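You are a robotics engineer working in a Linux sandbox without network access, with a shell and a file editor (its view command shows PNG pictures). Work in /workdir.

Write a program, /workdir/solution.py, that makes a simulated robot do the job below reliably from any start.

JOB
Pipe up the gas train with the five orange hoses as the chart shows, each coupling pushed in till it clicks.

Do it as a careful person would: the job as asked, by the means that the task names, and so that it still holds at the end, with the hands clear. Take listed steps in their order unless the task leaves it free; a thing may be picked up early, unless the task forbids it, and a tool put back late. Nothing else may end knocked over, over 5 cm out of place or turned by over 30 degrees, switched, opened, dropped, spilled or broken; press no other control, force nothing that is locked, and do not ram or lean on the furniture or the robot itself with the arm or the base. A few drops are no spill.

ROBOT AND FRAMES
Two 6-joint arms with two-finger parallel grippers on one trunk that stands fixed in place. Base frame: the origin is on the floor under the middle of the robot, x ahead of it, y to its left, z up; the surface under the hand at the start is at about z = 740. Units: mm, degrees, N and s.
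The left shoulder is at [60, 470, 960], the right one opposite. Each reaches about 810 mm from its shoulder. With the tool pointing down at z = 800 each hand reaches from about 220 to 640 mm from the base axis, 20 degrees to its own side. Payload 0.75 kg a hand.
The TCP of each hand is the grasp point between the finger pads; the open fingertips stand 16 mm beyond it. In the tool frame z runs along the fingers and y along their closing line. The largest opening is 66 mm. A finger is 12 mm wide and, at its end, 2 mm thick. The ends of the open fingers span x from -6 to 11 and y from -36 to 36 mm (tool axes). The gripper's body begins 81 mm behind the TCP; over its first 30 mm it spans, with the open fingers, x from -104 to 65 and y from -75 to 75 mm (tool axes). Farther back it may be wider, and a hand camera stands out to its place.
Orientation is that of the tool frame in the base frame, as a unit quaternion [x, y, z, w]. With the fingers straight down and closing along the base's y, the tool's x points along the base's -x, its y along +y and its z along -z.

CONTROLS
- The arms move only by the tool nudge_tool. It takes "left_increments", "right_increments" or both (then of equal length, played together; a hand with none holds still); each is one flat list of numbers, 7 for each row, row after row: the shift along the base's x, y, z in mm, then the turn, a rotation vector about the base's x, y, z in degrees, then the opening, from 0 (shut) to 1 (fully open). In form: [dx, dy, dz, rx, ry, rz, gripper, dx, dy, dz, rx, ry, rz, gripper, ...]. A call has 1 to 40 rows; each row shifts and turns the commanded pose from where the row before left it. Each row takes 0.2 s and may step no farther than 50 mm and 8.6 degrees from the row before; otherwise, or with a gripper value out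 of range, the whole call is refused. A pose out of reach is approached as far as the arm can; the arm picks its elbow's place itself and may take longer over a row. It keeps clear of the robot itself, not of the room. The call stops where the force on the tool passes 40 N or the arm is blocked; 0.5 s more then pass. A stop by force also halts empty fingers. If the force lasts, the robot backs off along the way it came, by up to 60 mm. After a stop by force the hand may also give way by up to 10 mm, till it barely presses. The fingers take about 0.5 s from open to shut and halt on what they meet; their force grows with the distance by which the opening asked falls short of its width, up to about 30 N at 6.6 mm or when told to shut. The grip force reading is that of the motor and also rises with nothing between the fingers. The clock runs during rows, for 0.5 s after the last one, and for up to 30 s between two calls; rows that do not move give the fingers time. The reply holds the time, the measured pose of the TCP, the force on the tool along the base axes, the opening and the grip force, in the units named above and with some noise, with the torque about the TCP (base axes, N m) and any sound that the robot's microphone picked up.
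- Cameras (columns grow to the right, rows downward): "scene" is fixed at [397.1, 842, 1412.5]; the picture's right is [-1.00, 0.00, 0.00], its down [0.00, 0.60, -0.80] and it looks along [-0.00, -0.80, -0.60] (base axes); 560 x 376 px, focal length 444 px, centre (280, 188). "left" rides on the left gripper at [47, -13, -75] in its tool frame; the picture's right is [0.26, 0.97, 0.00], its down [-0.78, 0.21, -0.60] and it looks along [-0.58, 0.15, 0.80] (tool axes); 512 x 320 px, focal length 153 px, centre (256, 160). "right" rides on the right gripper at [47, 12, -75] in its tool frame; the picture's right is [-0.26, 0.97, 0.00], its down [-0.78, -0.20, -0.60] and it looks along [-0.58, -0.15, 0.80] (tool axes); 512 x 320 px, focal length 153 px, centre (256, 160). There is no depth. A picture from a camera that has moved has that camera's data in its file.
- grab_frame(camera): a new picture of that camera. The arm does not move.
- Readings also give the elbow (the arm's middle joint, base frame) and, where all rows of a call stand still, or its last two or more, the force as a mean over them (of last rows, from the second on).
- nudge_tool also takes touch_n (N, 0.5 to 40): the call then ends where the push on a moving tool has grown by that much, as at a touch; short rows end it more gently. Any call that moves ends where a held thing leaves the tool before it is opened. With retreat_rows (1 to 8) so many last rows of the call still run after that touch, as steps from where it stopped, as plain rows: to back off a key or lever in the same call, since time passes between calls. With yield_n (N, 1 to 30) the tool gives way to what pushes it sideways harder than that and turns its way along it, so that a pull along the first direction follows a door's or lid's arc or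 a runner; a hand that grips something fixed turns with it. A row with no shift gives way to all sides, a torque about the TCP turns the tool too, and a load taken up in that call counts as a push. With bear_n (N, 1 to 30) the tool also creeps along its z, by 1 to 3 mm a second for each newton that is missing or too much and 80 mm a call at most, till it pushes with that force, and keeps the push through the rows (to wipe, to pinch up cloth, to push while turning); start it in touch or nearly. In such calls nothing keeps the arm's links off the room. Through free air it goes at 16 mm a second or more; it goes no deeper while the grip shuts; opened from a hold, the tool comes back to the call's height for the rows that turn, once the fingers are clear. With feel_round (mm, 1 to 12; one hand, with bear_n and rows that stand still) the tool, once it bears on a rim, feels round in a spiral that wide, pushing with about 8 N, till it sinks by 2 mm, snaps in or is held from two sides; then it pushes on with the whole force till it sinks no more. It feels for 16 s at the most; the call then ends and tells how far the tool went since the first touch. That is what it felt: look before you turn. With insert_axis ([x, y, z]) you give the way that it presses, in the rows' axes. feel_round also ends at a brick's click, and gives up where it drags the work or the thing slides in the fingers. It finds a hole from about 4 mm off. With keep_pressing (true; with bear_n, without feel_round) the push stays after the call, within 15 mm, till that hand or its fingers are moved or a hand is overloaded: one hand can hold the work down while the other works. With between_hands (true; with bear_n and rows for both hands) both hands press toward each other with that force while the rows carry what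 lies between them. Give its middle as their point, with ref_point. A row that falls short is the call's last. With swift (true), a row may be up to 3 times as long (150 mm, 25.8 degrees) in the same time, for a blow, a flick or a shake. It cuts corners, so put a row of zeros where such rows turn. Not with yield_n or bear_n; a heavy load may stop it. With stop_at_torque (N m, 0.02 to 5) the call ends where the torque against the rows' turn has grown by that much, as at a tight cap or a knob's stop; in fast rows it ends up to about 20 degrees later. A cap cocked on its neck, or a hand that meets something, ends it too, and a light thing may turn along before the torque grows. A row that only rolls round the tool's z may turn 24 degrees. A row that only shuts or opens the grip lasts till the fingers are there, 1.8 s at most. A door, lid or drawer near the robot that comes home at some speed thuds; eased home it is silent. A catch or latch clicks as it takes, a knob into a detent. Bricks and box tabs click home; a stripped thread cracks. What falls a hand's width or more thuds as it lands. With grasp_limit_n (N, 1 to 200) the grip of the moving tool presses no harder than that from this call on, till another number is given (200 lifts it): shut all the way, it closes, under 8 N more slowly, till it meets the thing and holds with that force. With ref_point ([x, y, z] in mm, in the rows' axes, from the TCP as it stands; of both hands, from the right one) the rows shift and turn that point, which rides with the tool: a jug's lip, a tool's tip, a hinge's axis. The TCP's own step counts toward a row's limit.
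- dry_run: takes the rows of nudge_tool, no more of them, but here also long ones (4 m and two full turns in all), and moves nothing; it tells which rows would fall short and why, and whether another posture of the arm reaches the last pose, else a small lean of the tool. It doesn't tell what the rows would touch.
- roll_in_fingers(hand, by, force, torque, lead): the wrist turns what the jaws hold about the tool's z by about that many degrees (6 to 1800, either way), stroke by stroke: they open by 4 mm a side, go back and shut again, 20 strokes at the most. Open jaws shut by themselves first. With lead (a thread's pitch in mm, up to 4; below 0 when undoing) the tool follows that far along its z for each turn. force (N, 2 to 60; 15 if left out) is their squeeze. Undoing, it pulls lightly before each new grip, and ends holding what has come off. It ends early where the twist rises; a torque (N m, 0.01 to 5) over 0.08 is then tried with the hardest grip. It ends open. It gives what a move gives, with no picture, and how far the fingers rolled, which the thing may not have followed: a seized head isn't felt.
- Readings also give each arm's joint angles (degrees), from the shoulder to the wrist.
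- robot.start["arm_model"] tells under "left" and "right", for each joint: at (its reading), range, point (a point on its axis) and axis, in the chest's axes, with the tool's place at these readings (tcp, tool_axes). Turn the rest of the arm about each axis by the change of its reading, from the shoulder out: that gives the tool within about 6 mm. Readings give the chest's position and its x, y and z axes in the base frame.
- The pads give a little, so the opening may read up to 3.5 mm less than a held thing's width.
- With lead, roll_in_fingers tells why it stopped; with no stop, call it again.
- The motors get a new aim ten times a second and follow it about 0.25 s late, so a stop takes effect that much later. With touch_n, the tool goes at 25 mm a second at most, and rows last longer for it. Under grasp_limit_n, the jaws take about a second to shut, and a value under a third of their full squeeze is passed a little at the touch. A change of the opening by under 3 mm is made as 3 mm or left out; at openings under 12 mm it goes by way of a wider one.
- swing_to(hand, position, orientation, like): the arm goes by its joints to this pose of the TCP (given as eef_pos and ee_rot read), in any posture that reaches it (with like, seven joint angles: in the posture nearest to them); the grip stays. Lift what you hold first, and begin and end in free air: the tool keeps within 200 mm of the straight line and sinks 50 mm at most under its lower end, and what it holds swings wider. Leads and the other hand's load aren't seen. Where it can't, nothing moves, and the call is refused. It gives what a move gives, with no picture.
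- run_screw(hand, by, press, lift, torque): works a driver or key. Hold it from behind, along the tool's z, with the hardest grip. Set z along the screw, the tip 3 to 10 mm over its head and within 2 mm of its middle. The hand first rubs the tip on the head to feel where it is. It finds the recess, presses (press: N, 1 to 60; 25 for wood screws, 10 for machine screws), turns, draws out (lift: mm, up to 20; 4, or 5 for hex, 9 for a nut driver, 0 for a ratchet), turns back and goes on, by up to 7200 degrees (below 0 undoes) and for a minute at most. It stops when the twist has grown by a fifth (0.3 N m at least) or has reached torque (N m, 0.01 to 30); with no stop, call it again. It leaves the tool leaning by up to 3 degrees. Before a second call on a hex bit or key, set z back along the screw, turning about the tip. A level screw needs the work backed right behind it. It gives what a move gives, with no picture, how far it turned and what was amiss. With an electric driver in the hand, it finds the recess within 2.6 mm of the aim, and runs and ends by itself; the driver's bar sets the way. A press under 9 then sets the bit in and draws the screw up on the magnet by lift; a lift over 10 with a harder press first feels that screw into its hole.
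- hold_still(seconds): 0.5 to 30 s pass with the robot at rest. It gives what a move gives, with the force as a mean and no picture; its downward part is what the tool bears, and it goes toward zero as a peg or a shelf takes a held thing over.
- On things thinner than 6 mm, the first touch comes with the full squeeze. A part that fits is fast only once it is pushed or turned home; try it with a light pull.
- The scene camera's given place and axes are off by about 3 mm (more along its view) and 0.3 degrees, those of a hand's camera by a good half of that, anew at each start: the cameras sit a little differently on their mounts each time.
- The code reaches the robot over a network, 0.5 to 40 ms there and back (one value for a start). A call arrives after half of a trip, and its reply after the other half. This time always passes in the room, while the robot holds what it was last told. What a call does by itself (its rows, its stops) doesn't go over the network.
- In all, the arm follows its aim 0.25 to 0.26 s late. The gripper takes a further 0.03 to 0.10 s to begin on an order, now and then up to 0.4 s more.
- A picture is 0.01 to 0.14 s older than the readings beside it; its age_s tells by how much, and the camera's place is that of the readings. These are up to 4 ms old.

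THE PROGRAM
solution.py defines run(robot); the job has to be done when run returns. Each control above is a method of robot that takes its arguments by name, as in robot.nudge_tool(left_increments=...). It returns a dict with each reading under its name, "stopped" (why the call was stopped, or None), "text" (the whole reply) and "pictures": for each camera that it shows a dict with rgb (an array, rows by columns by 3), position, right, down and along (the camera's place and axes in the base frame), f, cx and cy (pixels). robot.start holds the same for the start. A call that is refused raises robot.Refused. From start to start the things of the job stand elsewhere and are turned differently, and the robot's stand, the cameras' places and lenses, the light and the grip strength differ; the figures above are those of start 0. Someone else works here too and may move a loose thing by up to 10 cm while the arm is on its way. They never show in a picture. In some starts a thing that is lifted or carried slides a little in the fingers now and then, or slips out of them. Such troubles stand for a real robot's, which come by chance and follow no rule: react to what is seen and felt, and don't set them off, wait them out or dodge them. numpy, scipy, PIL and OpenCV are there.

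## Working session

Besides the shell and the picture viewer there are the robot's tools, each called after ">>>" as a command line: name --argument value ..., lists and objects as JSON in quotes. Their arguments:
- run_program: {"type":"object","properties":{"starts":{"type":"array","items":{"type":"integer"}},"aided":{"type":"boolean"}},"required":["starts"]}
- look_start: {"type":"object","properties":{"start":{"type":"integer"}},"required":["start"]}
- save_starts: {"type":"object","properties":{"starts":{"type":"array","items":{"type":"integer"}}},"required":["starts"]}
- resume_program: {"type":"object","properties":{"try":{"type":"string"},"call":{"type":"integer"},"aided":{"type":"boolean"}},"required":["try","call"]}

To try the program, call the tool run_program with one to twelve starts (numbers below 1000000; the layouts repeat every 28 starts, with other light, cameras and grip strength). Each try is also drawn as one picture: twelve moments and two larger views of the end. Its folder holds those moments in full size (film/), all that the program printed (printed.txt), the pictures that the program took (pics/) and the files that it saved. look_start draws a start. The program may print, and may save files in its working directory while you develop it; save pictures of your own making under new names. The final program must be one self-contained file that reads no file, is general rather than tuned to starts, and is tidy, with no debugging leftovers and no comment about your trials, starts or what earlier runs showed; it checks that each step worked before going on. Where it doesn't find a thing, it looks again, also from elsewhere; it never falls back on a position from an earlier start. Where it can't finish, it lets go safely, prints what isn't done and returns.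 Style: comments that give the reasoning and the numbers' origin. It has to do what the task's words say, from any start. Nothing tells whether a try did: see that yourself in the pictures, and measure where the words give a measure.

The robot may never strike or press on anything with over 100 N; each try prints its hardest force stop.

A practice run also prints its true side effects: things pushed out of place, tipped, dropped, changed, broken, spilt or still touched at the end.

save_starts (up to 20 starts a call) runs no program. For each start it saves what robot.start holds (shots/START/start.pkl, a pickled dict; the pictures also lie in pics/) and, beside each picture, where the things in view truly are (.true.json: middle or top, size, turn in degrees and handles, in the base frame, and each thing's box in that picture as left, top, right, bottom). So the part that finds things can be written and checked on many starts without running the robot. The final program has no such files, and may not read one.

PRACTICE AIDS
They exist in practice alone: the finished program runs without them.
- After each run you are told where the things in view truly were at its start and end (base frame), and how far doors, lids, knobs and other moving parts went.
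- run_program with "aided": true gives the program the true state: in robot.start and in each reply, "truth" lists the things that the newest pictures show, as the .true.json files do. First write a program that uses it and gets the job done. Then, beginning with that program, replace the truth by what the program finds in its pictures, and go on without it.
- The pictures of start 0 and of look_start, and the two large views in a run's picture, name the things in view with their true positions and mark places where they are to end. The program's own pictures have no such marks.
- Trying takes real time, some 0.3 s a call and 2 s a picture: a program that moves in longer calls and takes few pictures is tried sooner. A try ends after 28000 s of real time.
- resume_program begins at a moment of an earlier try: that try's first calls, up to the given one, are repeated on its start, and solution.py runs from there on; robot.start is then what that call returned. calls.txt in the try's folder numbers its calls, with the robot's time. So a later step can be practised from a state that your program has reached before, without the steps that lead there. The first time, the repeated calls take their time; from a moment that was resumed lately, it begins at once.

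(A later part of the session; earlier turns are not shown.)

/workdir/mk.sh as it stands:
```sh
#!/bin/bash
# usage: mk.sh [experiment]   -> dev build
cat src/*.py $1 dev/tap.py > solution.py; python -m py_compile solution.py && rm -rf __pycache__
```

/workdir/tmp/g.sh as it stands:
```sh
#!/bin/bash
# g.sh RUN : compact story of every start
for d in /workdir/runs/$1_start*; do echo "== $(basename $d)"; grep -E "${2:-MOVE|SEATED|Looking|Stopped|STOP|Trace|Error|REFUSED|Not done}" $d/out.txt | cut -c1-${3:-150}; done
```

```bash
cd /workdir && for s in 63 58 77; do echo == $s; grep -E 'DROP|Looking|MOVE|SEATED|found' runs/028_start$s/out.txt | cut -c1-330 | head -14; done; echo; grep -E 'DROP|Looking|MOVE|SEATED|found|astride' runs/025_start10/out.txt | cut -c1-250
```

```text
== 63
[28] found [(0.95, [([345.0, -128.0, 749.0], 0.89, 2.6), ([406.0, 229.0, 748.0], 0.77, 1.5)]), (0.94, [([381.0, -320.0, 747.0], 0.89, 2.5), ([347.0, 42.0, 752.0], 0.75, 2.5)]), (0.97, [([433.0, -357.0, 747.0], 0.88, 0.0), ([468.0, 5.0, 752.0], 0.73, 0.0)]), (0.93, [([278.0, -7.0, 748.0], 0.86, 0.0), ([348.0, 349.0, 747.0], 0.72,
[28] MOVE NITROGEN OUT  left cost 3.0 [277.6  -6.8 748.3] [-0.2 -1.  -0.1] 138 [ -57.8   39.6   96.   -38.8   30.1 -104.4]
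[39] DROP first [-157.9  266.2  893.9]
[42] Looking again: the arm was stopped on its way
[53] found [(0.95, [([382.0, -321.0, 746.0], 0.92, 1.7), ([348.0, 41.0, 752.0], 0.89, 1.7)]), (0.93, [([345.0, -128.0, 749.0], 0.89, 6.8)]), (0.97, [([433.0, -358.0, 745.0], 0.88, 0.0), ([470.0, 3.0, 750.0], 0.86, 0.0)]), (0.96, [([498.0, -166.0, 749.0], 0.87, 0.0), ([476.0, 195.0, 750.0], 0.78, 0.0)]), (0.93, [([410.0, 176.0, 7
[53] MOVE BUBBLER IN  right cost 3.7 [469.7   2.9 749.8] [ 0.1  1.  -0.1] -138 [ 45.7  52.5  68.7  16.7  34.5 124.9]
[71] DROP first [  -8.3 -163.9  909.6]
[74] Looking again: the stem could not be lined up
[87] found [(0.94, [([383.0, -320.0, 746.0], 0.94, 2.6), ([349.0, 41.0, 749.0], 0.89, 2.6)]), (0.84, [([347.0, -422.0, 747.0], 0.92, 0.0)]), (0.95, [([499.0, -165.0, 747.0], 0.89, 0.0), ([476.0, 196.0, 751.0], 0.63, 0.4)]), (0.93, [([346.0, -128.0, 748.0], 0.88, 8.5), ([400.0, 227.0, 752.0], 0.23, 12.4)]), (0.92, [([379.0, -316.
[87] MOVE NITROGEN OUT  left cost 5.0 [415.7 542.2 746.9] [ 0.1  1.  -0. ] -138 [ -5.9  29.3 120.7  47.6  41.5  49. ]
[95] Looking again: the nut is not between the fingers
[106] found [(0.95, [([382.0, -320.0, 748.0], 0.9, 2.0), ([348.0, 41.0, 751.0], 0.89, 2.0)]), (0.83, [([348.0, -423.0, 747.0], 0.82, 0.0)]), (0.95, [([477.0, 195.0, 749.0], 0.79, 0.0), ([496.0, -165.0, 752.0], 0.78, 0.0)]), (0.94, [([344.0, -129.0, 752.0], 0.78, 5.9), ([400.0, 228.0, 755.0], 0.26, 10.7)]), (0.93, [([410.0, 177.0
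[106] MOVE BUBBLER IN  right cost 5.3 [348.4  41.5 750.9] [-0.   1.  -0.1] -138 [ 55.6  49.   73.9  20.4  41.  129.2]
[115] DROP first [-204.2   71.6  799.3]
== 58
[28] found [(0.93, [([321.0, -172.0, 748.0], 0.91, 0.0), ([310.0, 190.0, 755.0], 0.66, 2.9)]), (0.98, [([393.0, -174.0, 748.0], 0.9, 1.6), ([469.0, 180.0, 749.0], 0.9, 1.6)]), (0.96, [([404.0, 322.0, 748.0], 0.88, 2.6), ([490.0, -29.0, 749.0], 0.83, 2.4)]), (0.85, [([297.0, 25.0, 749.0], 0.86, 2.4), ([273.0, 388.0, 747.0], 0.82,
[28] MOVE TRAP IN  left cost 2.7 [343.1  32.2 754.1] [-0.1 -1.  -0.1] 138 [ -49.6   39.4   93.8  -32.9   34.5 -106.6]
[61] SEATED TRAP IN True -0.5 0
[75] MOVE NITROGEN OUT  left cost 0.4 [461.  323.  763.7] [-0.2  0.3 -0.9] None [ -36.2   31.8  128.5  114.8   39.7 -135. ]
[94] DROP second [ -3.6 288.1 903.7]
[96] Looking again: the stem could not be lined up
[124] MOVE NITROGEN OUT  left cost 0.5 [449.7 327.6 762.9] [-0.2  0.3 -0.9] None [ -31.1   27.3  132.5  127.1   28.8 -133.3]
[160] SEATED NITROGEN OUT True -0.1 0
[169] found [(0.93, [([322.0, -170.0, 748.0], 0.91, 0.0), ([311.0, 192.0, 748.0], 0.66, 2.9)]), (0.99, [([470.0, 181.0, 749.0], 0.89, 3.6), ([392.0, -172.0, 753.0], 0.88, 3.6)]), (0.96, [([404.0, 324.0, 748.0], 0.89, 4.2), ([491.0, -27.0, 749.0], 0.83, 4.2)]), (0.84, [([298.0, 26.0, 748.0], 0.85, 2.6), ([273.0, 389.0, 747.0], 0.
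[169] MOVE DRYER IN  right cost 3.0 [ 322.4 -169.9  747.7] [ 0.  -1.  -0.1] 138 [ 57.   43.   88.5 -15.6  70.6 -27.6]
[186] DROP first [ -6.9 -43.5 907.9]
[189] Looking again: the stem could not be lined up
[203] found [(0.9, [([351.0, 270.0, 747.0], 0.92, 4.2), ([624.0, 26.0, 747.0], 0.5, 7.3)]), (0.98, [([393.0, -173.0, 749.0], 0.91, 6.4), ([470.0, 182.0, 747.0], 0.69, 9.1)]), (0.85, [([298.0, 25.0, 748.0], 0.87, 0.0), ([273.0, 389.0, 747.0], 0.83, 0.0)]), (0.96, [([491.0, -28.0, 749.0], 0.85, 6.7), ([404.0, 324.0, 747.0], 0.84, 
[203] MOVE DRYER OUT  left cost 3.7 [273.5 389.  746.8] [-0.1  1.  -0.1] -138 [-43.5  28.5 129.3  29.3  55.5  17.8]
== 77
[28] found [(0.94, [([274.0, -37.0, 749.0], 0.92, 0.0), ([375.0, 308.0, 753.0], 0.89, 0.0)]), (0.96, [([330.0, -247.0, 746.0], 0.89, 6.3), ([529.0, 58.0, 758.0], 0.75, 13.7)]), (0.96, [([423.0, 275.0, 749.0], 0.89, 2.8), ([486.0, -81.0, 748.0], 0.88, 2.8)]), (0.98, [([374.0, 181.0, 748.0], 0.86, 1.3), ([483.0, -163.0, 748.0], 0.
[28] MOVE NITROGEN OUT  left cost 3.1 [273.6 -37.1 748.8] [-0.3 -0.9 -0.1] 138 [ -59.9   44.2   85.3  -30.7   37.6 -109.4]
[59] SEATED NITROGEN OUT True -0.2 0
[76] MOVE TRAP IN  left cost 0.9 [420.7 384.1 761.2] [-0.3  0.2 -0.9] None [ -41.3   40.1  118.1 -108.   -64.3   48.2]
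[89] DROP second [-102.5  352.7  819.6]
[92] Looking again: the arm was stopped on its way
[113] MOVE TRAP IN  left cost 0.9 [421.4 381.5 761.9] [-0.3  0.3 -0.9] None [ -42.2   40.7  118.7 -105.4  -65.2   48.8]
[144] SEATED TRAP IN True 0.2 0
[155] found [(0.95, [([329.0, -247.0, 746.0], 0.91, 4.7), ([527.0, 58.0, 760.0], 0.74, 11.6)]), (0.98, [([372.0, 181.0, 748.0], 0.91, 2.1), ([483.0, -163.0, 748.0], 0.8, 2.9)]), (0.95, [([485.0, -81.0, 749.0], 0.87, 3.6), ([421.0, 275.0, 749.0], 0.87, 3.6)]), (0.98, [([406.0, -357.0, 747.0], 0.85, 4.1), ([419.0, 5.0, 748.0], 0.8
[155] MOVE BUBBLER IN  right cost 3.8 [418.8   5.3 748. ] [-0.   1.  -0.1] -138 [ 46.4  50.9  71.9  27.3  41.5 117.3]
[171] DROP first [  -8.4 -162.9  906.3]
[174] Looking again: the stem could not be lined up
[187] found [(0.97, [([484.0, -82.0, 749.0], 0.92, 0.0), ([421.0, 275.0, 750.0], 0.9, 0.0)]), (0.98, [([371.0, 181.0, 748.0], 0.88, 0.0), ([480.0, -165.0, 751.0], 0.82, 0.0)]), (0.86, [([349.0, -489.0, 747.0], 0.74, 4.6)]), (0.95, [([498.0, -179.0, 752.0], 0.65, 7.8)]), (0.93, [([442.0, -558.0, 749.0], 0.52, 4.0)]), (0.31, [([51
[187] MOVE WASHER OUT  left cost 3.1 [421.  274.6 749.5] [-0.1  1.  -0.1] -138 [-33.6  36.3  97.9  11.3  54.3  41.9]

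[28] found [(0.94, [([361.0, 184.0, 749.0], 0.94, 1.7), ([398.0, -175.0, 754.0], 0.8, 7.3)]), (0.98, [([443.0, 207.0, 749.0], 0.9, 8.7), ([373.0, -147.0, 752.0], 0.66, 10.6)]), (0.96, [([396.0, 250.0, 751.0], 0.89, 3.8), ([407.0, -102.0, 757.0], 0.22
[28] MOVE WASHER IN  left cost 3.3 [284.1 282.2 746.8] [ 0.2  1.  -0.1] -138 [-53.4  28.  120.8  23.   51.4  28.7]
[82] SEATED WASHER IN True -0.4 0
[96] MOVE TRAP OUT  right cost 1.0 [370.9  79.  762.7] [-0.3 -0.2 -0.9] None [ 68.8  54.4  68.2 -50.2  36.5  76.3]
[111] Looking again: the nut is not between the fingers
[128] MOVE TRAP OUT  left cost 0.8 [357.4  68.6 762.8] [-0.3 -0.2 -0.9] None [ -67.4   45.2   86.  -133.7  -57.8   57.1]
[165] SEATED TRAP OUT True 0.1 0
[176] found [(0.94, [([362.0, 183.0, 749.0], 0.93, 4.4), ([399.0, -177.0, 753.0], 0.81, 14.6)]), (0.97, [([340.0, -312.0, 747.0], 0.91, 7.1), ([434.0, 37.0, 749.0], 0.5, 11.9)]), (0.97, [([398.0, 249.0, 749.0], 0.9, 7.0), ([410.0, -110.0, 751.0], 0.3
[176] MOVE DRYER OUT  left cost 7.7 [362.1 183.  748.6] [-0.   1.  -0.1] -138 [-53.9  53.6  71.6  20.   88.1  27. ]
[239] SEATED DRYER OUT True -0.7 0
[254] MOVE FLASK IN  right cost 0.4 [ 392.9 -238.9  762.9] [-0.3 -0.2 -0.9] None [ 52.1  29.4 127.9 -96.6  37.  128.9]
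[303] SEATED FLASK IN True -0.3 0
[312] found [(0.97, [([399.0, 248.0, 749.0], 0.91, 7.2)]), (0.98, [([443.0, 205.0, 752.0], 0.91, 3.9), ([423.0, -155.0, 753.0], 0.89, 3.9)]), (0.97, [([338.0, -313.0, 747.0], 0.91, 0.9), ([437.0, 36.0, 749.0], 0.68, 4.6)]), (0.4, [([560.0, 8.0, 821.0
[312] MOVE BUBBLER IN  right cost 3.9 [ 338.2 -313.5  746.8] [-0.2 -1.  -0.1] 138 [ 35.7  26.5 119.2 -12.3  44.8 -32.1]
[345] SEATED BUBBLER IN True -0.0 0
[362] MOVE FLASK OUT  right cost 2.4 [422.4  20.  759.5] [-0.6  0.3 -0.7] None [ 62.8  49.6  85.2  95.4 -29.6 -35.3]
[400] SEATED FLASK OUT True -0.6 0
[411] found [(0.95, [([405.0, -389.0, 747.0], 0.77, 0.0), ([449.0, -33.0, 751.0], 0.7, 4.0)]), (0.63, [([436.0, -94.0, 756.0], 0.4, 7.4)])]
[411] astride [435.7 -94.  756.3] -230.30056895822963 1 [('NITROGEN OUT', 'TRAP IN'), ('WASHER OUT', 'DRYER IN')]
[411] MOVE DRYER IN  right cost 4.1 [ 404.7 -389.2  747.4] [-0.2 -1.  -0.1] 138 [ 21.5  29.6 113.2 -17.8  46.7 -45.1]
[449] SEATED DRYER IN True -0.1 0
[467] MOVE WASHER OUT  left cost 0.5 [371.1 129.3 762.9] [-0.3  0.2 -0.9] None [ -59.5   32.1  116.3   86.    28.6 -115.1]
[501] SEATED WASHER OUT True -0.4 0
[510] found [(0.54, [([437.0, -90.0, 756.0], 0.71, 7.1)])]
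[510] MOVE NITROGEN OUT  left cost 13.3 [437.1 -90.1 755.6] [-0.2  0.8 -0.6] -138 [-59.8  62.5  49.7  19.9  37.8  -6.6]
[544] SEATED NITROGEN OUT True -0.4 0
[557] MOVE TRAP IN  left cost 0.6 [386.  133.8 762.8] [-0.3 -0.2 -0.9] None [ -61.3   36.6  108.2 -109.   -41.9   40.7]
[591] SEATED TRAP IN True 0.0 0
```

```bash
cd /workdir && ./mk.sh dev/e20.py && wc -l solution.py
```

```text
2088 solution.py
```

>>> run_program --starts '[63,58,77,64,65,67,68,69,70,71,72,74]' --aided true

```text
start 63: the program ran to its end; ended at 1071 s after 747 calls; force stops 0; side effects: none; picture: runs/029_start63/film.png
truly, at the start (base frame, mm): gas hose middle [314.0, 169.0, 744.0]; hose coupling middle [347.0, 347.0, 747.0], turned -11.0 degrees; hose coupling middle [277.0, -9.0, 747.0], turned 169.0 degrees; gas hose middle [366.0, -140.0, 744.0]; hose coupling middle [348.0, 41.0, 747.0], turned 5.0 degrees; hose coupling middle [380.0, -321.0, 747.0], turned -175.0 degrees; gas hose middle [379.0, 48.0, 746.0]; hose coupling middle [406.0, 227.0, 747.0], turned -8.0 degrees; hose coupling middle [344.0, -130.0, 748.0], turned 168.0 degrees; gas hose middle [457.0, -179.0, 744.0]; hose coupling middle [469.0, 2.0, 747.0], turned -2.0 degrees; hose coupling middle [432.0, -358.0, 747.0], turned 171.0 degrees; gas hose middle [487.0, 13.0, 744.0]; hose coupling middle [476.0, 194.0, 747.0], turned 4.0 degrees; hose coupling middle [497.0, -168.0, 747.0], turned -175.0 degrees
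truly, at the end (base frame, mm): gas hose middle [554.0, 143.0, 960.0]; hose coupling middle [555.0, 40.0, 877.0], turned 60.0 degrees; hose coupling middle [555.0, 247.0, 877.0], turned -107.0 degrees; gas hose middle [542.0, -280.0, 968.0]; hose coupling middle [555.0, -212.0, 877.0], turned -160.0 degrees; hose coupling middle [554.0, -350.0, 877.0], turned -125.0 degrees; gas hose middle [554.0, 76.0, 969.0]; hose coupling middle [554.0, 155.0, 877.0], turned 56.0 degrees; hose coupling middle [555.0, -5.0, 878.0], turned -141.0 degrees; gas hose middle [551.0, -208.0, 964.0]; hose coupling middle [555.0, -305.0, 877.0], turned 112.0 degrees; hose coupling middle [555.0, -120.0, 877.0], turned 135.0 degrees; gas hose middle [552.0, 16.0, 965.0]; hose coupling middle [555.0, 110.0, 877.0], turned 60.0 degrees; hose coupling middle [554.0, -76.0, 877.0], turned 64.0 degrees; sealing ring middle [335.0, 520.0, 746.0], turned -90.0 degrees
real 1134 s, 747 calls

start 58: the program ran to its end; ended at 946 s after 688 calls; force stops 0; side effects: none; picture: runs/029_start58/film.png
truly, at the start (base frame, mm): gas hose middle [289.0, 203.0, 744.0]; hose coupling middle [298.0, 21.0, 747.0], turned -177.0 degrees; gas hose middle [318.0, 6.0, 744.0]; hose coupling middle [313.0, 188.0, 747.0], turned 1.0 degrees; hose coupling middle [320.0, -175.0, 747.0], turned -179.0 degrees; gas hose middle [371.0, 207.0, 744.0]; hose coupling middle [394.0, 387.0, 747.0], turned -8.0 degrees; hose coupling middle [346.0, 27.0, 747.0], turned 172.0 degrees; gas hose middle [426.0, 0.0, 745.0]; hose coupling middle [472.0, 176.0, 747.0], turned -17.0 degrees; hose coupling middle [392.0, -178.0, 747.0], turned 173.0 degrees; gas hose middle [451.0, 143.0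, 744.0]; hose coupling middle [407.0, 319.0, 747.0], turned 13.0 degrees; hose coupling middle [491.0, -34.0, 747.0], turned -167.0 degrees; reactor lid middle [505.0, 605.0, 760.0], turned -90.0 degrees; sealing ring middle [335.0, 620.0, 746.0], turned -90.0 degrees
truly, at the end (base frame, mm): gas hose middle [555.0, 173.0, 969.0]; hose coupling middle [555.0, 255.0, 877.0], turned 50.0 degrees; hose coupling middle [554.0, 96.0, 877.0], turned 40.0 degrees; gas hose middle [549.0, -173.0, 969.0]; hose coupling middle [555.0, -249.0, 877.0], turned 100.0 degrees; hose coupling middle [556.0, -113.0, 877.0], turned 132.0 degrees; gas hose middle [559.0, 245.0, 960.0]; hose coupling middle [555.0, 347.0, 877.0], turned 141.0 degrees; hose coupling middle [555.0, 140.0, 877.0], turned 118.0 degrees; gas hose middle [552.0, -115.0, 964.0]; hose coupling middle [555.0, -20.0, 877.0], turned 78.0 degrees; hose coupling middle [554.0, -206.0, 877.0], turned 21.0 degrees; gas hose middle [551.0, 116.0, 964.0]; hose coupling middle [555.0, 210.0, 877.0], turned 78.0 degrees; hose coupling middle [554.0, 25.0, 877.0], turned 34.0 degrees; yellow tray middle [400.0, -505.0, 757.0], turned -90.0 degrees
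real 979 s, 688 calls

start 77: the program ran to its end; ended at 998 s after 721 calls; force stops 0; side effects: none; picture: runs/029_start77/film.png
truly, at the start (base frame, mm): gas hose middle [322.0, 140.0, 744.0]; hose coupling middle [371.0, 314.0, 747.0], turned -16.0 degrees; hose coupling middle [270.0, -34.0, 747.0], turned 164.0 degrees; gas hose middle [427.0, -90.0, 751.0]; hose coupling middle [524.0, 63.0, 759.0], turned -33.0 degrees; hose coupling middle [328.0, -243.0, 747.0], turned 148.0 degrees; gas hose middle [430.0, 15.0, 744.0]; hose coupling middle [369.0, 186.0, 747.0], turned 21.0 degrees; hose coupling middle [481.0, -159.0, 747.0], turned -164.0 degrees; gas hose middle [415.0, -172.0, 744.0]; hose coupling middle [417.0, 10.0, 747.0], turned 2.0 degrees; hose coupling middle [405.0, -353.0, 747.0], turned 178.0 degrees; gas hose middle [449.0, 101.0, 744.0]; hose coupling middle [419.0, 280.0, 747.0], turned 8.0 degrees; hose coupling middle [483.0, -77.0, 747.0], turned -166.0 degrees
truly, at the end (base frame, mm): gas hose middle [554.0, 148.0, 959.0]; hose coupling middle [555.0, 40.0, 877.0], turned 114.0 degrees; hose coupling middle [555.0, 247.0, 877.0], turned 135.0 degrees; gas hose middle [561.0, -211.0, 964.0]; hose coupling middle [555.0, -120.0, 877.0], turned -178.0 degrees; hose coupling middle [555.0, -305.0, 877.0], turned 70.0 degrees; gas hose middle [552.0, 72.0, 968.0]; hose coupling middle [555.0, 155.0, 877.0], turned 50.0 degrees; hose coupling middle [555.0, -5.0, 877.0], turned 75.0 degrees; gas hose middle [556.0, -288.0, 969.0]; hose coupling middle [554.0, -350.0, 877.0], turned 101.0 degrees; hose coupling middle [555.0, -212.0, 877.0], turned 0.0 degrees; gas hose middle [555.0, 15.0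, 965.0]; hose coupling middle [555.0, 110.0, 877.0], turned 49.0 degrees; hose coupling middle [555.0, -75.0, 877.0], turned 49.0 degrees; sealing ring middle [335.0, 520.0, 746.0], turned -90.0 degrees
real 1071 s, 721 calls

start 64: the program ran to its end; ended at 1000 s after 721 calls; force stops 0; side effects: none; picture: runs/029_start64/film.png
truly, at the start (base frame, mm): gas hose middle [320.0, -60.0, 744.0]; hose coupling middle [334.0, 121.0, 747.0], turned -4.0 degrees; hose coupling middle [302.0, -241.0, 747.0], turned 174.0 degrees; gas hose middle [385.0, -101.0, 748.0]; hose coupling middle [481.0, 52.0, 755.0], turned -36.0 degrees; hose coupling middle [311.0, -265.0, 747.0], turned 164.0 degrees; gas hose middle [490.0, -9.0, 755.0]; hose coupling middle [363.0, 120.0, 747.0], turned 43.0 degrees; gas hose middle [359.0, -203.0, 748.0]; hose coupling middle [273.0, -44.0, 748.0], turned 30.0 degrees; hose coupling middle [434.0, -368.0, 747.0], turned -156.0 degrees; gas hose middle [462.0, 79.0, 744.0]; hose coupling middle [483.0, 260.0, 747.0], turned -7.0 degrees; hose coupling middle [439.0, -101.0, 747.0], turned 173.0 degrees
truly, at the end (base frame, mm): gas hose middle [558.0, -30.0, 964.0]; hose coupling middle [555.0, 61.0, 877.0], turned 120.0 degrees; hose coupling middle [555.0, -125.0, 877.0], turned 132.0 degrees; gas hose middle [555.0, 95.0, 960.0]; hose coupling middle [555.0, 197.0, 877.0], turned 130.0 degrees; hose coupling middle [555.0, -10.0, 877.0], turned 130.0 degrees; gas hose middle [549.0, 25.0, 967.0]; hose coupling middle [555.0, 105.0, 877.0], turned -131.0 degrees; hose coupling middle [555.0, -55.0, 877.0], turned -120.0 degrees; gas hose middle [552.0, -329.0, 970.0]; hose coupling middle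 [556.0, -263.0, 877.0], turned -121.0 degrees; hose coupling middle [555.0, -400.0, 877.0], turned -39.0 degrees; gas hose middle [533.0, -250.0, 953.0]; hose coupling middle [554.0, -355.0, 877.0], turned 103.0 degrees; hose coupling middle [555.0, -170.0, 877.0], turned 112.0 degrees; sealing ring middle [335.0, 470.0, 746.0], turned -90.0 degrees
real 1030 s, 721 calls

start 65: the program ran to its end; ended at 896 s after 648 calls; force stops 0; side effects: none; picture: runs/029_start65/film.png
truly, at the start (base frame, mm): gas hose middle [315.0, 209.0, 744.0]; hose coupling middle [340.0, 388.0, 747.0], turned -9.0 degrees; hose coupling middle [286.0, 29.0, 747.0], turned 171.0 degrees; gas hose middle [338.0, -114.0, 744.0]; hose coupling middle [343.0, 68.0, 747.0], turned -2.0 degrees; hose coupling middle [330.0, -295.0, 747.0], turned 178.0 degrees; gas hose middle [374.0, 124.0, 744.0]; hose coupling middle [356.0, 304.0, 747.0], turned 5.0 degrees; hose coupling middle [389.0, -57.0, 747.0], turned -175.0 degrees; gas hose middle [451.0, -137.0, 744.0]; hose coupling middle [494.0, 39.0, 747.0], turned -14.0 degrees; hose coupling middle [405.0, -312.0, 747.0], turned 166.0 degrees; gas hose middle [440.0, 147.0, 744.0]; hose coupling middle [414.0, 327.0, 747.0], turned 8.0 degrees; hose coupling middle [463.0, -33.0, 747.0], turned -172.0 degrees
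truly, at the end (base frame, mm): gas hose middle [557.0, 122.0, 968.0]; hose coupling middle [555.0, 205.0, 877.0], turned 40.0 degrees; hose coupling middle [555.0, 46.0, 877.0], turned 33.0 degrees; gas hose middle [555.0, -229.0, 971.0]; hose coupling middle [555.0, -163.0, 877.0], turned 159.0 degrees; hose coupling middle [555.0, -300.0, 877.0], turned 129.0 degrees; gas hose middle [554.0, 190.0, 959.0]; hose coupling middle [555.0, 297.0, 877.0], turned 51.0 degrees; hose coupling middle [555.0, 90.0, 877.0], turned 12.0 degrees; gas hose middle [553.0, 70.0, 964.0]; hose coupling middle [554.0, 161.0, 877.0], turned -171.0 degrees; hose coupling middle [555.0, -25.0, 877.0], turned 98.0 degrees; gas hose middle [559.0, -165.0, 964.0]; hose coupling middle [555.0, -70.0, 877.0], turned 50.0 degrees; hose coupling middle [555.0, -255.0, 877.0], turned 70.0 degrees; sealing ring middle [335.0, 570.0, 746.0], turned -90.0 degrees
real 915 s, 648 calls

start 67: the program ran to its end; ended at 1023 s after 747 calls; force stops 0; side effects: none; picture: runs/029_start67/film.png
truly, at the start (base frame, mm): gas hose middle [251.0, 208.0, 744.0]; hose coupling middle [253.0, 389.0, 747.0], turned -1.0 degrees; hose coupling middle [245.0, 26.0, 747.0], turned 179.0 degrees; gas hose middle [294.0, -1.0, 744.0]; hose coupling middle [283.0, 180.0, 747.0], turned 3.0 degrees; hose coupling middle [301.0, -183.0, 747.0], turned -177.0 degrees; gas hose middle [442.0, 105.0, 744.0]; hose coupling middle [441.0, 287.0, 747.0], turned 0.0 degrees; hose coupling middle [439.0, -77.0, 747.0], turned 180.0 degrees; gas hose middle [377.0, 34.0, 747.0]; hose coupling middle [319.0, 205.0, 748.0], turned 22.0 degrees; hose coupling middle [416.0, -143.0,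 747.0], turned -170.0 degrees; gas hose middle [363.0, 131.0, 744.0]; hose coupling middle [403.0, 308.0, 747.0], turned -11.0 degrees; hose coupling middle [318.0, -45.0, 747.0], turned 168.0 degrees; hose chart middle [712.0, 48.0, 913.0], turned -88.0 degrees
truly, at the end (base frame, mm): gas hose middle [505.0, -115.0, 965.0]; hose coupling middle [505.0, -20.0, 877.0], turned 80.0 degrees; hose coupling middle [505.0, -205.0, 877.0], turned 48.0 degrees; gas hose middle [496.0, 170.0, 967.0]; hose coupling middle [506.0, 96.0, 877.0], turned 41.0 degrees; hose coupling middle [505.0, 254.0, 877.0], turned 65.0 degrees; gas hose middle [491.0, -173.0, 968.0]; hose coupling middle [504.0, -249.0, 877.0], turned 86.0 degrees; hose coupling middle [505.0, -112.0, 877.0], turned 160.0 degrees; gas hose middle [495.0, 237.0, 957.0]; hose coupling middle [505.0, 140.0, 877.0], turned 58.0 degrees; hose coupling middle [504.0, 347.0, 877.0], turned 98.0 degrees; gas hose middle [488.0, 128.0, 958.0]; hose coupling middle [505.0, 25.0, 877.0], turned 108.0 degrees; hose coupling middle [505.0, 210.0, 877.0], turned 122.0 degrees; yellow tray middle [350.0, -505.0, 757.0], turned -90.0 degrees
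real 1079 s, 747 calls

start 68: the program ran to its end; ended at 1235 s after 855 calls; force stops 0; side effects: none; picture: runs/029_start68/film.png
truly, at the start (base frame, mm): gas hose middle [337.0, 163.0, 744.0]; hose coupling middle [401.0, 333.0, 747.0], turned -21.0 degrees; hose coupling middle [270.0, -6.0, 747.0], turned 159.0 degrees; gas hose middle [314.0, -215.0, 744.0]; hose coupling middle [323.0, -34.0, 749.0], turned -1.0 degrees; hose coupling middle [293.0, -395.0, 747.0], turned 173.0 degrees; gas hose middle [339.0, 30.0, 744.0]; hose coupling middle [399.0, 201.0, 747.0], turned -18.0 degrees; hose coupling middle [276.0, -140.0, 747.0], turned 161.0 degrees; gas hose middle [336.0, -118.0, 752.0]; hose coupling middle [289.0, 55.0, 755.0], turned 20.0 degrees; hose coupling middle [353.0, -298.0, 747.0], turned -179.0 degrees; gas hose middle [456.0, 84.0, 744.0]; hose coupling middle [435.0, 264.0, 747.0], turned 6.0 degrees; hose coupling middle [473.0, -97.0, 747.0], turned -174.0 degrees; hose chart middle [742.0, 45.0, 913.0], turned -93.0 degrees
truly, at the end (base frame, mm): gas hose middle [534.0, 153.0, 950.0]; hose coupling middle [555.0, 40.0, 877.0], turned 62.0 degrees; hose coupling middle [555.0, 247.0, 877.0], turned 134.0 degrees; gas hose middle [560.0, -278.0, 971.0]; hose coupling middle [555.0, -212.0, 877.0], turned 159.0 degrees; hose coupling middle [555.0, -350.0, 878.0], turned 129.0 degrees; gas hose middle [541.0, 19.0, 961.0]; hose coupling middle [555.0, 111.0, 877.0], turned 18.0 degrees; hose coupling middle [555.0, -75.0, 877.0], turned -84.0 degrees; gas hose middle [556.0, -215.0, 964.0]; hose coupling middle [555.0, -119.0, 877.0], turned 69.0 degrees; hose coupling middle [555.0,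 -305.0, 877.0], turned 35.0 degrees; gas hose middle [558.0, 73.0, 968.0]; hose coupling middle [555.0, 155.0, 877.0], turned 50.0 degrees; hose coupling middle [555.0, -4.0, 877.0], turned 70.0 degrees; sealing ring middle [335.0, 520.0, 746.0], turned -90.0 degrees
real 1287 s, 855 calls

start 69: the program ran to its end; ended at 880 s after 606 calls; force stops 0; side effects: none; picture: runs/029_start69/film.png
truly, at the start (base frame, mm): gas hose middle [316.0, 229.0, 744.0]; hose coupling middle [346.0, 408.0, 747.0], turned -10.0 degrees; hose coupling middle [283.0, 50.0, 747.0], turned 170.0 degrees; gas hose middle [395.0, -6.0, 747.0]; hose coupling middle [332.0, 164.0, 747.0], turned 14.0 degrees; hose coupling middle [481.0, -165.0, 747.0], turned -144.0 degrees; gas hose middle [397.0, 175.0, 745.0]; hose coupling middle [417.0, 355.0, 747.0], turned -4.0 degrees; hose coupling middle [360.0, -2.0, 748.0], turned 167.0 degrees; gas hose middle [426.0, -45.0, 753.0]; hose coupling middle [477.0, 129.0, 749.0], turned -33.0 degrees; hose coupling middle [385.0, -221.0, 747.0], turned 172.0 degrees; gas hose middle [478.0, 246.0, 744.0]; hose coupling middle [501.0, 426.0, 747.0], turned -8.0 degrees; hose coupling middle [452.0, 67.0, 747.0], turned 172.0 degrees; hose chart middle [741.0, 95.0, 913.0], turned -98.0 degrees
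truly, at the end (base frame, mm): gas hose middle [551.0, 202.0, 901.0]; hose coupling middle [555.0, 96.0, 877.0], turned 97.0 degrees; hose coupling middle [555.0, 255.0, 877.0], turned 137.0 degrees; gas hose middle [546.0, -117.0, 962.0]; hose coupling middle [555.0, -19.0, 877.0], turned 71.0 degrees; hose coupling middle [555.0, -205.0, 877.0], turned 86.0 degrees; gas hose middle [539.0, 128.0, 958.0]; hose coupling middle [555.0, 25.0, 877.0], turned 100.0 degrees; hose coupling middle [555.0, 210.0, 877.0], turned 127.0 degrees; gas hose middle [543.0, -167.0, 966.0]; hose coupling middle [555.0, -249.0, 877.0], turned 44.0 degrees; hose coupling middle [556.0, -113.0, 877.0], turned -164.0 degrees; gas hose middle [539.0, 252.0, 951.0]; hose coupling middle [555.0, 140.0, 877.0], turned 51.0 degrees; hose coupling middle [555.0, 347.0, 877.0], turned 134.0 degrees; yellow tray middle [400.0, -505.0, 757.0], turned -90.0 degrees
real 1094 s, 606 calls

start 70: the program ran to its end; ended at 1003 s after 734 calls; force stops 0; side effects: none; picture: runs/029_start70/film.png
truly, at the start (base frame, mm): gas hose middle [292.0, 72.0, 744.0]; hose coupling middle [338.0, 248.0, 747.0], turned -15.0 degrees; hose coupling middle [243.0, -103.0, 747.0], turned 165.0 degrees; gas hose middle [273.0, -136.0, 748.0]; hose coupling middle [235.0, 41.0, 748.0], turned 14.0 degrees; hose coupling middle [295.0, -316.0, 747.0], turned -175.0 degrees; gas hose middle [355.0, -38.0, 744.0]; hose coupling middle [372.0, 143.0, 747.0], turned -6.0 degrees; hose coupling middle [334.0, -218.0, 747.0], turned 174.0 degrees; gas hose middle [371.0, -180.0, 745.0]; hose coupling middle [423.0, -6.0, 753.0], turned -22.0 degrees; hose coupling middle [343.0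, -358.0, 747.0], turned 177.0 degrees; gas hose middle [430.0, -31.0, 744.0]; hose coupling middle [425.0, 151.0, 747.0], turned -2.0 degrees; hose coupling middle [448.0, -211.0, 747.0], turned -172.0 degrees; hose chart middle [711.0, -157.0, 913.0], turned -83.0 degrees
truly, at the end (base frame, mm): gas hose middle [500.0, 89.0, 958.0]; hose coupling middle [505.0, 198.0, 877.0], turned 50.0 degrees; hose coupling middle [504.0, -10.0, 877.0], turned 49.0 degrees; gas hose middle [490.0, -253.0, 960.0]; hose coupling middle [505.0, -355.0, 877.0], turned 77.0 degrees; hose coupling middle [505.0, -169.0, 877.0], turned 133.0 degrees; gas hose middle [507.0, -35.0, 965.0]; hose coupling middle [505.0, 61.0, 877.0], turned 52.0 degrees; hose coupling middle [505.0, -125.0, 877.0], turned 61.0 degrees; gas hose middle [511.0, -334.0, 970.0]; hose coupling middle [505.0, -262.0, 877.0], turned 50.0 degrees; hose coupling middle [505.0, -400.0, 877.0], turned 49.0 degrees; gas hose middle [505.0, 22.0, 969.0]; hose coupling middle [505.0, 105.0, 877.0], turned 21.0 degrees; hose coupling middle [505.0, -54.0, 877.0], turned 61.0 degrees; sealing ring middle [285.0, 470.0, 746.0], turned -90.0 degrees
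real 1041 s, 734 calls

start 71: the program ran to its end; ended at 924 s after 671 calls; force stops 0; side effects: none; picture: runs/029_start71/film.png
truly, at the start (base frame, mm): gas hose middle [316.0, 297.0, 744.0]; hose coupling middle [351.0, 475.0, 747.0], turned -12.0 degrees; hose coupling middle [277.0, 119.0, 747.0], turned 168.0 degrees; gas hose middle [327.0, -68.0, 744.0]; hose coupling middle [319.0, 113.0, 747.0], turned 2.0 degrees; hose coupling middle [332.0, -250.0, 747.0], turned -178.0 degrees; gas hose middle [388.0, 243.0, 744.0]; hose coupling middle [400.0, 424.0, 747.0], turned -4.0 degrees; hose coupling middle [373.0, 62.0, 747.0], turned 176.0 degrees; gas hose middle [460.0, 63.0, 747.0]; hose coupling middle [463.0, 245.0, 748.0], turned 0.0 degrees; hose coupling middle [449.0, -118.0, 747.0], turned 176.0 degrees; gas hose middle [473.0, 183.0, 744.0]; hose coupling middle [501.0, 362.0, 747.0], turned -9.0 degrees; hose coupling middle [443.0, 3.0, 747.0], turned 171.0 degrees; hose chart middle [757.0, -46.0, 913.0], turned -107.0 degrees
truly, at the end (base frame, mm): gas hose middle [556.0, 160.0, 966.0]; hose coupling middle [555.0, 255.0, 877.0], turned 51.0 degrees; hose coupling middle [555.0, 95.0, 877.0], turned 58.0 degrees; gas hose middle [553.0, -185.0, 970.0]; hose coupling middle [555.0, -249.0, 877.0], turned 47.0 degrees; hose coupling middle [555.0, -113.0, 877.0], turned 86.0 degrees; gas hose middle [546.0, -114.0, 964.0]; hose coupling middle [555.0, -20.0, 877.0], turned 58.0 degrees; hose coupling middle [554.0, -205.0, 877.0], turned 4.0 degrees; gas hose middle [540.0, 126.0, 958.0]; hose coupling middle [555.0, 25.0, 877.0], turned 63.0 degrees; hose coupling middle [555.0, 210.0, 877.0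], turned 153.0 degrees; gas hose middle [552.0, 244.0, 960.0]; hose coupling middle [555.0, 347.0, 877.0], turned 131.0 degrees; hose coupling middle [555.0, 140.0, 877.0], turned 110.0 degrees; yellow tray middle [400.0, -505.0, 757.0], turned -90.0 degrees
real 998 s, 671 calls

start 72: the program ran to its end; ended at 1022 s after 733 calls; force stops 0; side effects: none; picture: runs/029_start72/film.png
truly, at the start (base frame, mm): gas hose middle [267.0, 8.0, 744.0]; hose coupling middle [258.0, 189.0, 747.0], turned 2.0 degrees; hose coupling middle [272.0, -174.0, 747.0], turned -178.0 degrees; gas hose middle [330.0, -135.0, 744.0]; hose coupling middle [342.0, 46.0, 747.0], turned -4.0 degrees; hose coupling middle [314.0, -316.0, 747.0], turned 176.0 degrees; gas hose middle [403.0, -17.0, 744.0]; hose coupling middle [426.0, 163.0, 747.0], turned -10.0 degrees; hose coupling middle [384.0, -198.0, 747.0], turned 175.0 degrees; gas hose middle [432.0, -192.0, 746.0]; hose coupling middle [460.0, -13.0, 756.0], turned -13.0 degrees; hose coupling middle [421.0, -373.0, 747.0], turned -180.0 degrees; gas hose middle [444.0, 104.0, 744.0]; hose coupling middle [428.0, 285.0, 747.0], turned 5.0 degrees; hose coupling middle [458.0, -77.0, 747.0], turned -175.0 degrees; hose chart middle [750.0, -39.0, 913.0], turned -80.0 degrees
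truly, at the end (base frame, mm): gas hose middle [551.0, 17.0, 964.0]; hose coupling middle [555.0, 111.0, 877.0], turned 11.0 degrees; hose coupling middle [555.0, -76.0, 877.0], turned 119.0 degrees; gas hose middle [555.0, -287.0, 970.0]; hose coupling middle [555.0, -212.0, 877.0], turned 50.0 degrees; hose coupling middle [555.0, -350.0, 877.0], turned 42.0 degrees; gas hose middle [561.0, 77.0, 968.0]; hose coupling middle [555.0, 155.0, 877.0], turned 120.0 degrees; hose coupling middle [555.0, -5.0, 877.0], turned 129.0 degrees; gas hose middle [543.0, -206.0, 962.0]; hose coupling middle [554.0, -306.0, 877.0], turned 105.0 degrees; hose coupling middle [555.0, -120.0, 877.0], turned 127.0 degrees; gas hose middle [556.0, 142.0, 961.0]; hose coupling middle [555.0, 247.0, 877.0], turned 31.0 degrees; hose coupling middle [555.0, 40.0, 877.0], turned 85.0 degrees; sealing ring middle [335.0, 520.0, 746.0], turned -90.0 degrees
real 1006 s, 733 calls

start 74: the program ran to its end; ended at 973 s after 694 calls; force stops 0; side effects: none; picture: runs/029_start74/film.png
truly, at the start (base frame, mm): gas hose middle [253.0, 52.0, 744.0]; hose coupling middle [274.0, 232.0, 747.0], turned -7.0 degrees; hose coupling middle [230.0, -128.0, 747.0], turned 173.0 degrees; gas hose middle [278.0, -191.0, 744.0]; hose coupling middle [297.0, -11.0, 747.0], turned -7.0 degrees; hose coupling middle [256.0, -372.0, 747.0], turned 174.0 degrees; gas hose middle [416.0, -64.0, 746.0]; hose coupling middle [439.0, 116.0, 748.0], turned -10.0 degrees; hose coupling middle [398.0, -245.0, 747.0], turned 176.0 degrees; gas hose middle [351.0, -138.0, 744.0]; hose coupling middle [364.0, 43.0, 747.0], turned -5.0 degrees; hose coupling middle [335.0,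 -319.0, 747.0], turned 176.0 degrees; gas hose middle [424.0, 56.0, 744.0]; hose coupling middle [403.0, 236.0, 747.0], turned 6.0 degrees; hose coupling middle [443.0, -125.0, 747.0], turned -174.0 degrees
truly, at the end (base frame, mm): gas hose middle [509.0, -35.0, 964.0]; hose coupling middle [505.0, 61.0, 877.0], turned 50.0 degrees; hose coupling middle [505.0, -125.0, 877.0], turned 61.0 degrees; gas hose middle [502.0, -323.0, 970.0]; hose coupling middle [505.0, -262.0, 877.0], turned 125.0 degrees; hose coupling middle [505.0, -400.0, 877.0], turned 141.0 degrees; gas hose middle [506.0, 95.0, 960.0]; hose coupling middle [505.0, 198.0, 877.0], turned 129.0 degrees; hose coupling middle [505.0, -10.0, 877.0], turned 121.0 degrees; gas hose middle [506.0, -265.0, 965.0]; hose coupling middle [505.0, -169.0, 877.0], turned 50.0 degrees; hose coupling middle [505.0, -355.0, 877.0], turned 50.0 degrees; gas hose middle [503.0, 22.0, 968.0]; hose coupling middle [505.0, 105.0, 877.0], turned 24.0 degrees; hose coupling middle [505.0, -55.0, 877.0], turned 69.0 degrees; sealing ring middle [285.0, 470.0, 746.0], turned -90.0 degrees
real 978 s, 694 calls
```

```bash
cd /workdir && tmp/g.sh 029 'DROP|Looking|Letting|Stopped|Trace|Error|REFUSED|MOVE None|SEATED.*False|INSPECT.*None|left in|STOP|astride|Not done' 130; ls runs/029_start69/film
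```

```text
== 029_start58
[89] DROP second [ -0.8 288.1 901.8]
[91] Looking again: the stem could not be lined up
[101] left in NITROGEN OUT None
[220] DROP first [ -10.8 -178.7  903.3]
[223] Looking again: the stem could not be lined up
[232] left in BUBBLER IN None
[452] DROP first [-114.7  -31.   954.2]
[455] Looking again: the arm was stopped on its way
== 029_start63
[39] DROP first [-156.4  266.4  894.4]
[42] Looking again: the arm was stopped on its way
[71] DROP first [-10.1 -83.7 903. ]
[74] Looking again: the stem could not be lined up
[83] left in DRYER OUT None
[106] DROP first [-115.4 -172.3  965. ]
[109] Looking again: the arm was stopped on its way
[133] DROP first [-73.  284.8 933.2]
[136] Looking again: the arm was stopped on its way
[159] Looking again: the nut is not between the fingers
== 029_start64
[33] astride [377.  119.1 746.3] [574.8 -78.2 756.3] 2 [('NITROGEN OUT', 'TRAP IN'), ('DRYER OUT', 'FLASK IN'), ('FLASK OUT', 'BUB
[42] Looking again: the fingers have only the nut's edge
[71] DROP first [-113.1   78.   955. ]
[74] Looking again: the arm was stopped on its way
[150] DROP second [-113.6  124.3  782.9]
[153] Looking again: the hose is caught
[298] DROP second [  -0.9 -170.1  904.8]
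[300] Looking again: the stem could not be lined up
[304] left in BUBBLER IN None
[474] DROP first [-97.3 -79.2 953.1]
[477] Looking again: the arm was stopped on its way
== 029_start65
[39] DROP first [-121.5  184.3  842.9]
[42] Looking again: the arm was stopped on its way
[69] DROP first [-184.4  -95.6  831.3]
[72] Looking again: the arm was stopped on its way
[183] DROP first [-168.4 -283.5  871.3]
[186] Looking again: the arm was stopped on its way
[286] DROP second [-27.2  79.  919.9]
[289] Looking again: the hand was stopped near the port
== 029_start67
[38] DROP first [-204.3 -232.6  781.6]
[41] Looking again: the hose is caught
[275] DROP second [-117.3 -246.3  794.8]
[278] Looking again: the hose is caught
[310] DROP second [-116.3 -255.7  792.7]
[313] Looking again: the hose is caught
[404] DROP first [-191.5   30.2  816.1]
[407] Looking again: the arm was stopped on its way
== 029_start68
[271] DROP first [-110.1  -78.2  957.4]
[274] Looking again: the arm was stopped on its way
[303] DROP first [-158.5  351.   822.6]
[306] Looking again: the arm was stopped on its way
[333] DROP first [-77.  293.1 939.1]
[336] Looking again: the arm was stopped on its way
[411] DROP second [  -0.3 -263.6  911.6]
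[414] Looking again: the stem could not be lined up
[420] left in FLASK IN None
[572] MOVE None bare left cost 1.1 [513.9  57.9 865.9] [-0.1  0.6 -0.8] None [-50.7  40.5  73.1  40.2  42.1 -26.2]
[615] MOVE None bare left cost 1.7 [512.8  60.6 863.8] [-0.3  0.5 -0.8] None [-49.   42.5  66.6  27.9  49.  -22.8]
[656] MOVE None bare left cost 1.5 [512.4  59.9 860.2] [-0.1  0.6 -0.8] None [-51.4  42.   71.5  41.4  45.3 -29.7]
== 029_start69
[147] DROP first [-45.8 147.5 924.3]
[150] Looking again: the hand was stopped near the port
[152] STOP left None [] [-73.5 -35.7 -26.9]
[154] STOP left None [] [-76.9 -36.3 -28. ]
[156] STOP left None [] [-77.7 -35.7 -26.9]
[157] Letting go here: the arm was stopped on its way
[434] DROP second [ -67.4 -264.7  932.3]
[436] Looking again: the arm was stopped on its way
[472] DROP second [  -3.6 -263.5  904.2]
== 029_start70
[145] DROP first [-93.6 -66.7 954.4]
[148] Looking again: the arm was stopped on its way
[178] DROP first [-189.6  -67.   823.6]
[181] Looking again: the arm was stopped on its way
[509] Looking again: the fingers have only the nut's edge
[664] DROP second [-53.1  80.1 929.1]
[667] Looking again: the hand was stopped near the port
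== 029_start71
[39] DROP first [-227.9 -302.3  794.5]
[42] Looking again: the hose is caught
[120] DROP second [-38.8  34.4 921.6]
[123] Looking again: the hand was stopped near the port
[126] STOP left stopped in row 4 (left hand): the force on the tool changed by as much as was asked; the commanded pose now lies o
[169] DROP second [-138.3   38.7  868.6]
[172] Looking again: the arm was stopped on its way
[199] DROP second [ -3.4  35.2 901.8]
[201] Looking again: the stem could not be lined up
[208] left in TRAP OUT None
== 029_start72
[85] DROP second [-143.5 -309.5  801. ]
[88] Looking again: the hose is caught
[179] DROP first [-126.3 -255.4  820.4]
[182] Looking again: the arm was stopped on its way
[208] DROP first [-86.6 -80.2 942.9]
[211] Looking again: the arm was stopped on its way
[419] DROP second [-116.9   72.6  788. ]
[422] Looking again: the hose is caught
== 029_start74
[153] DROP first [-112.   194.9  960.8]
[156] Looking again: the arm was stopped on its way
[249] DROP second [ -4.6 -34.4 904.1]
[253] Looking again: the nut is not between the fingers
[257] left in DRYER IN None
[326] DROP first [-123.9 -172.3  938.8]
[329] Looking again: the arm was stopped on its way
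[399] DROP second [-100.9 -157.7  854.1]
[402] Looking again: the arm was stopped on its way
== 029_start77
[88] DROP second [-106.3  351.8  824.2]
[91] Looking again: the arm was stopped on its way
[174] DROP first [  -8.5 -162.1  910.2]
[177] Looking again: the stem could not be lined up
[184] left in BUBBLER IN None
[268] DROP second [-99.4 -21.7 858.9]
[271] Looking again: the arm was stopped on its way
[356] DROP first [ -12.  -163.1  906.4]
[361] Looking again: the nut is not between the fingers
[365] left in BUBBLER IN None
[425] Looking again: the coupling is not where it was
[484] astride [350.3 -18.2 747.9] [ 560.7 -255.5  750.1] 0 [('TRAP OUT', 'WASHER IN')]
[484] MOVE None  right cost 2.0 [350.3 -18.2 747.9] [-0.6  0.8 -0.1] None [47.  48.1 78.  33.  52.4 83.1]
00_0s.png
01_34s.png
02_76s.png
03_122s.png
04_171s.png
05_241s.png
06_325s.png
07_450s.png
08_577s.png
09_657s.png
10_769s.png
11_880s.png
```

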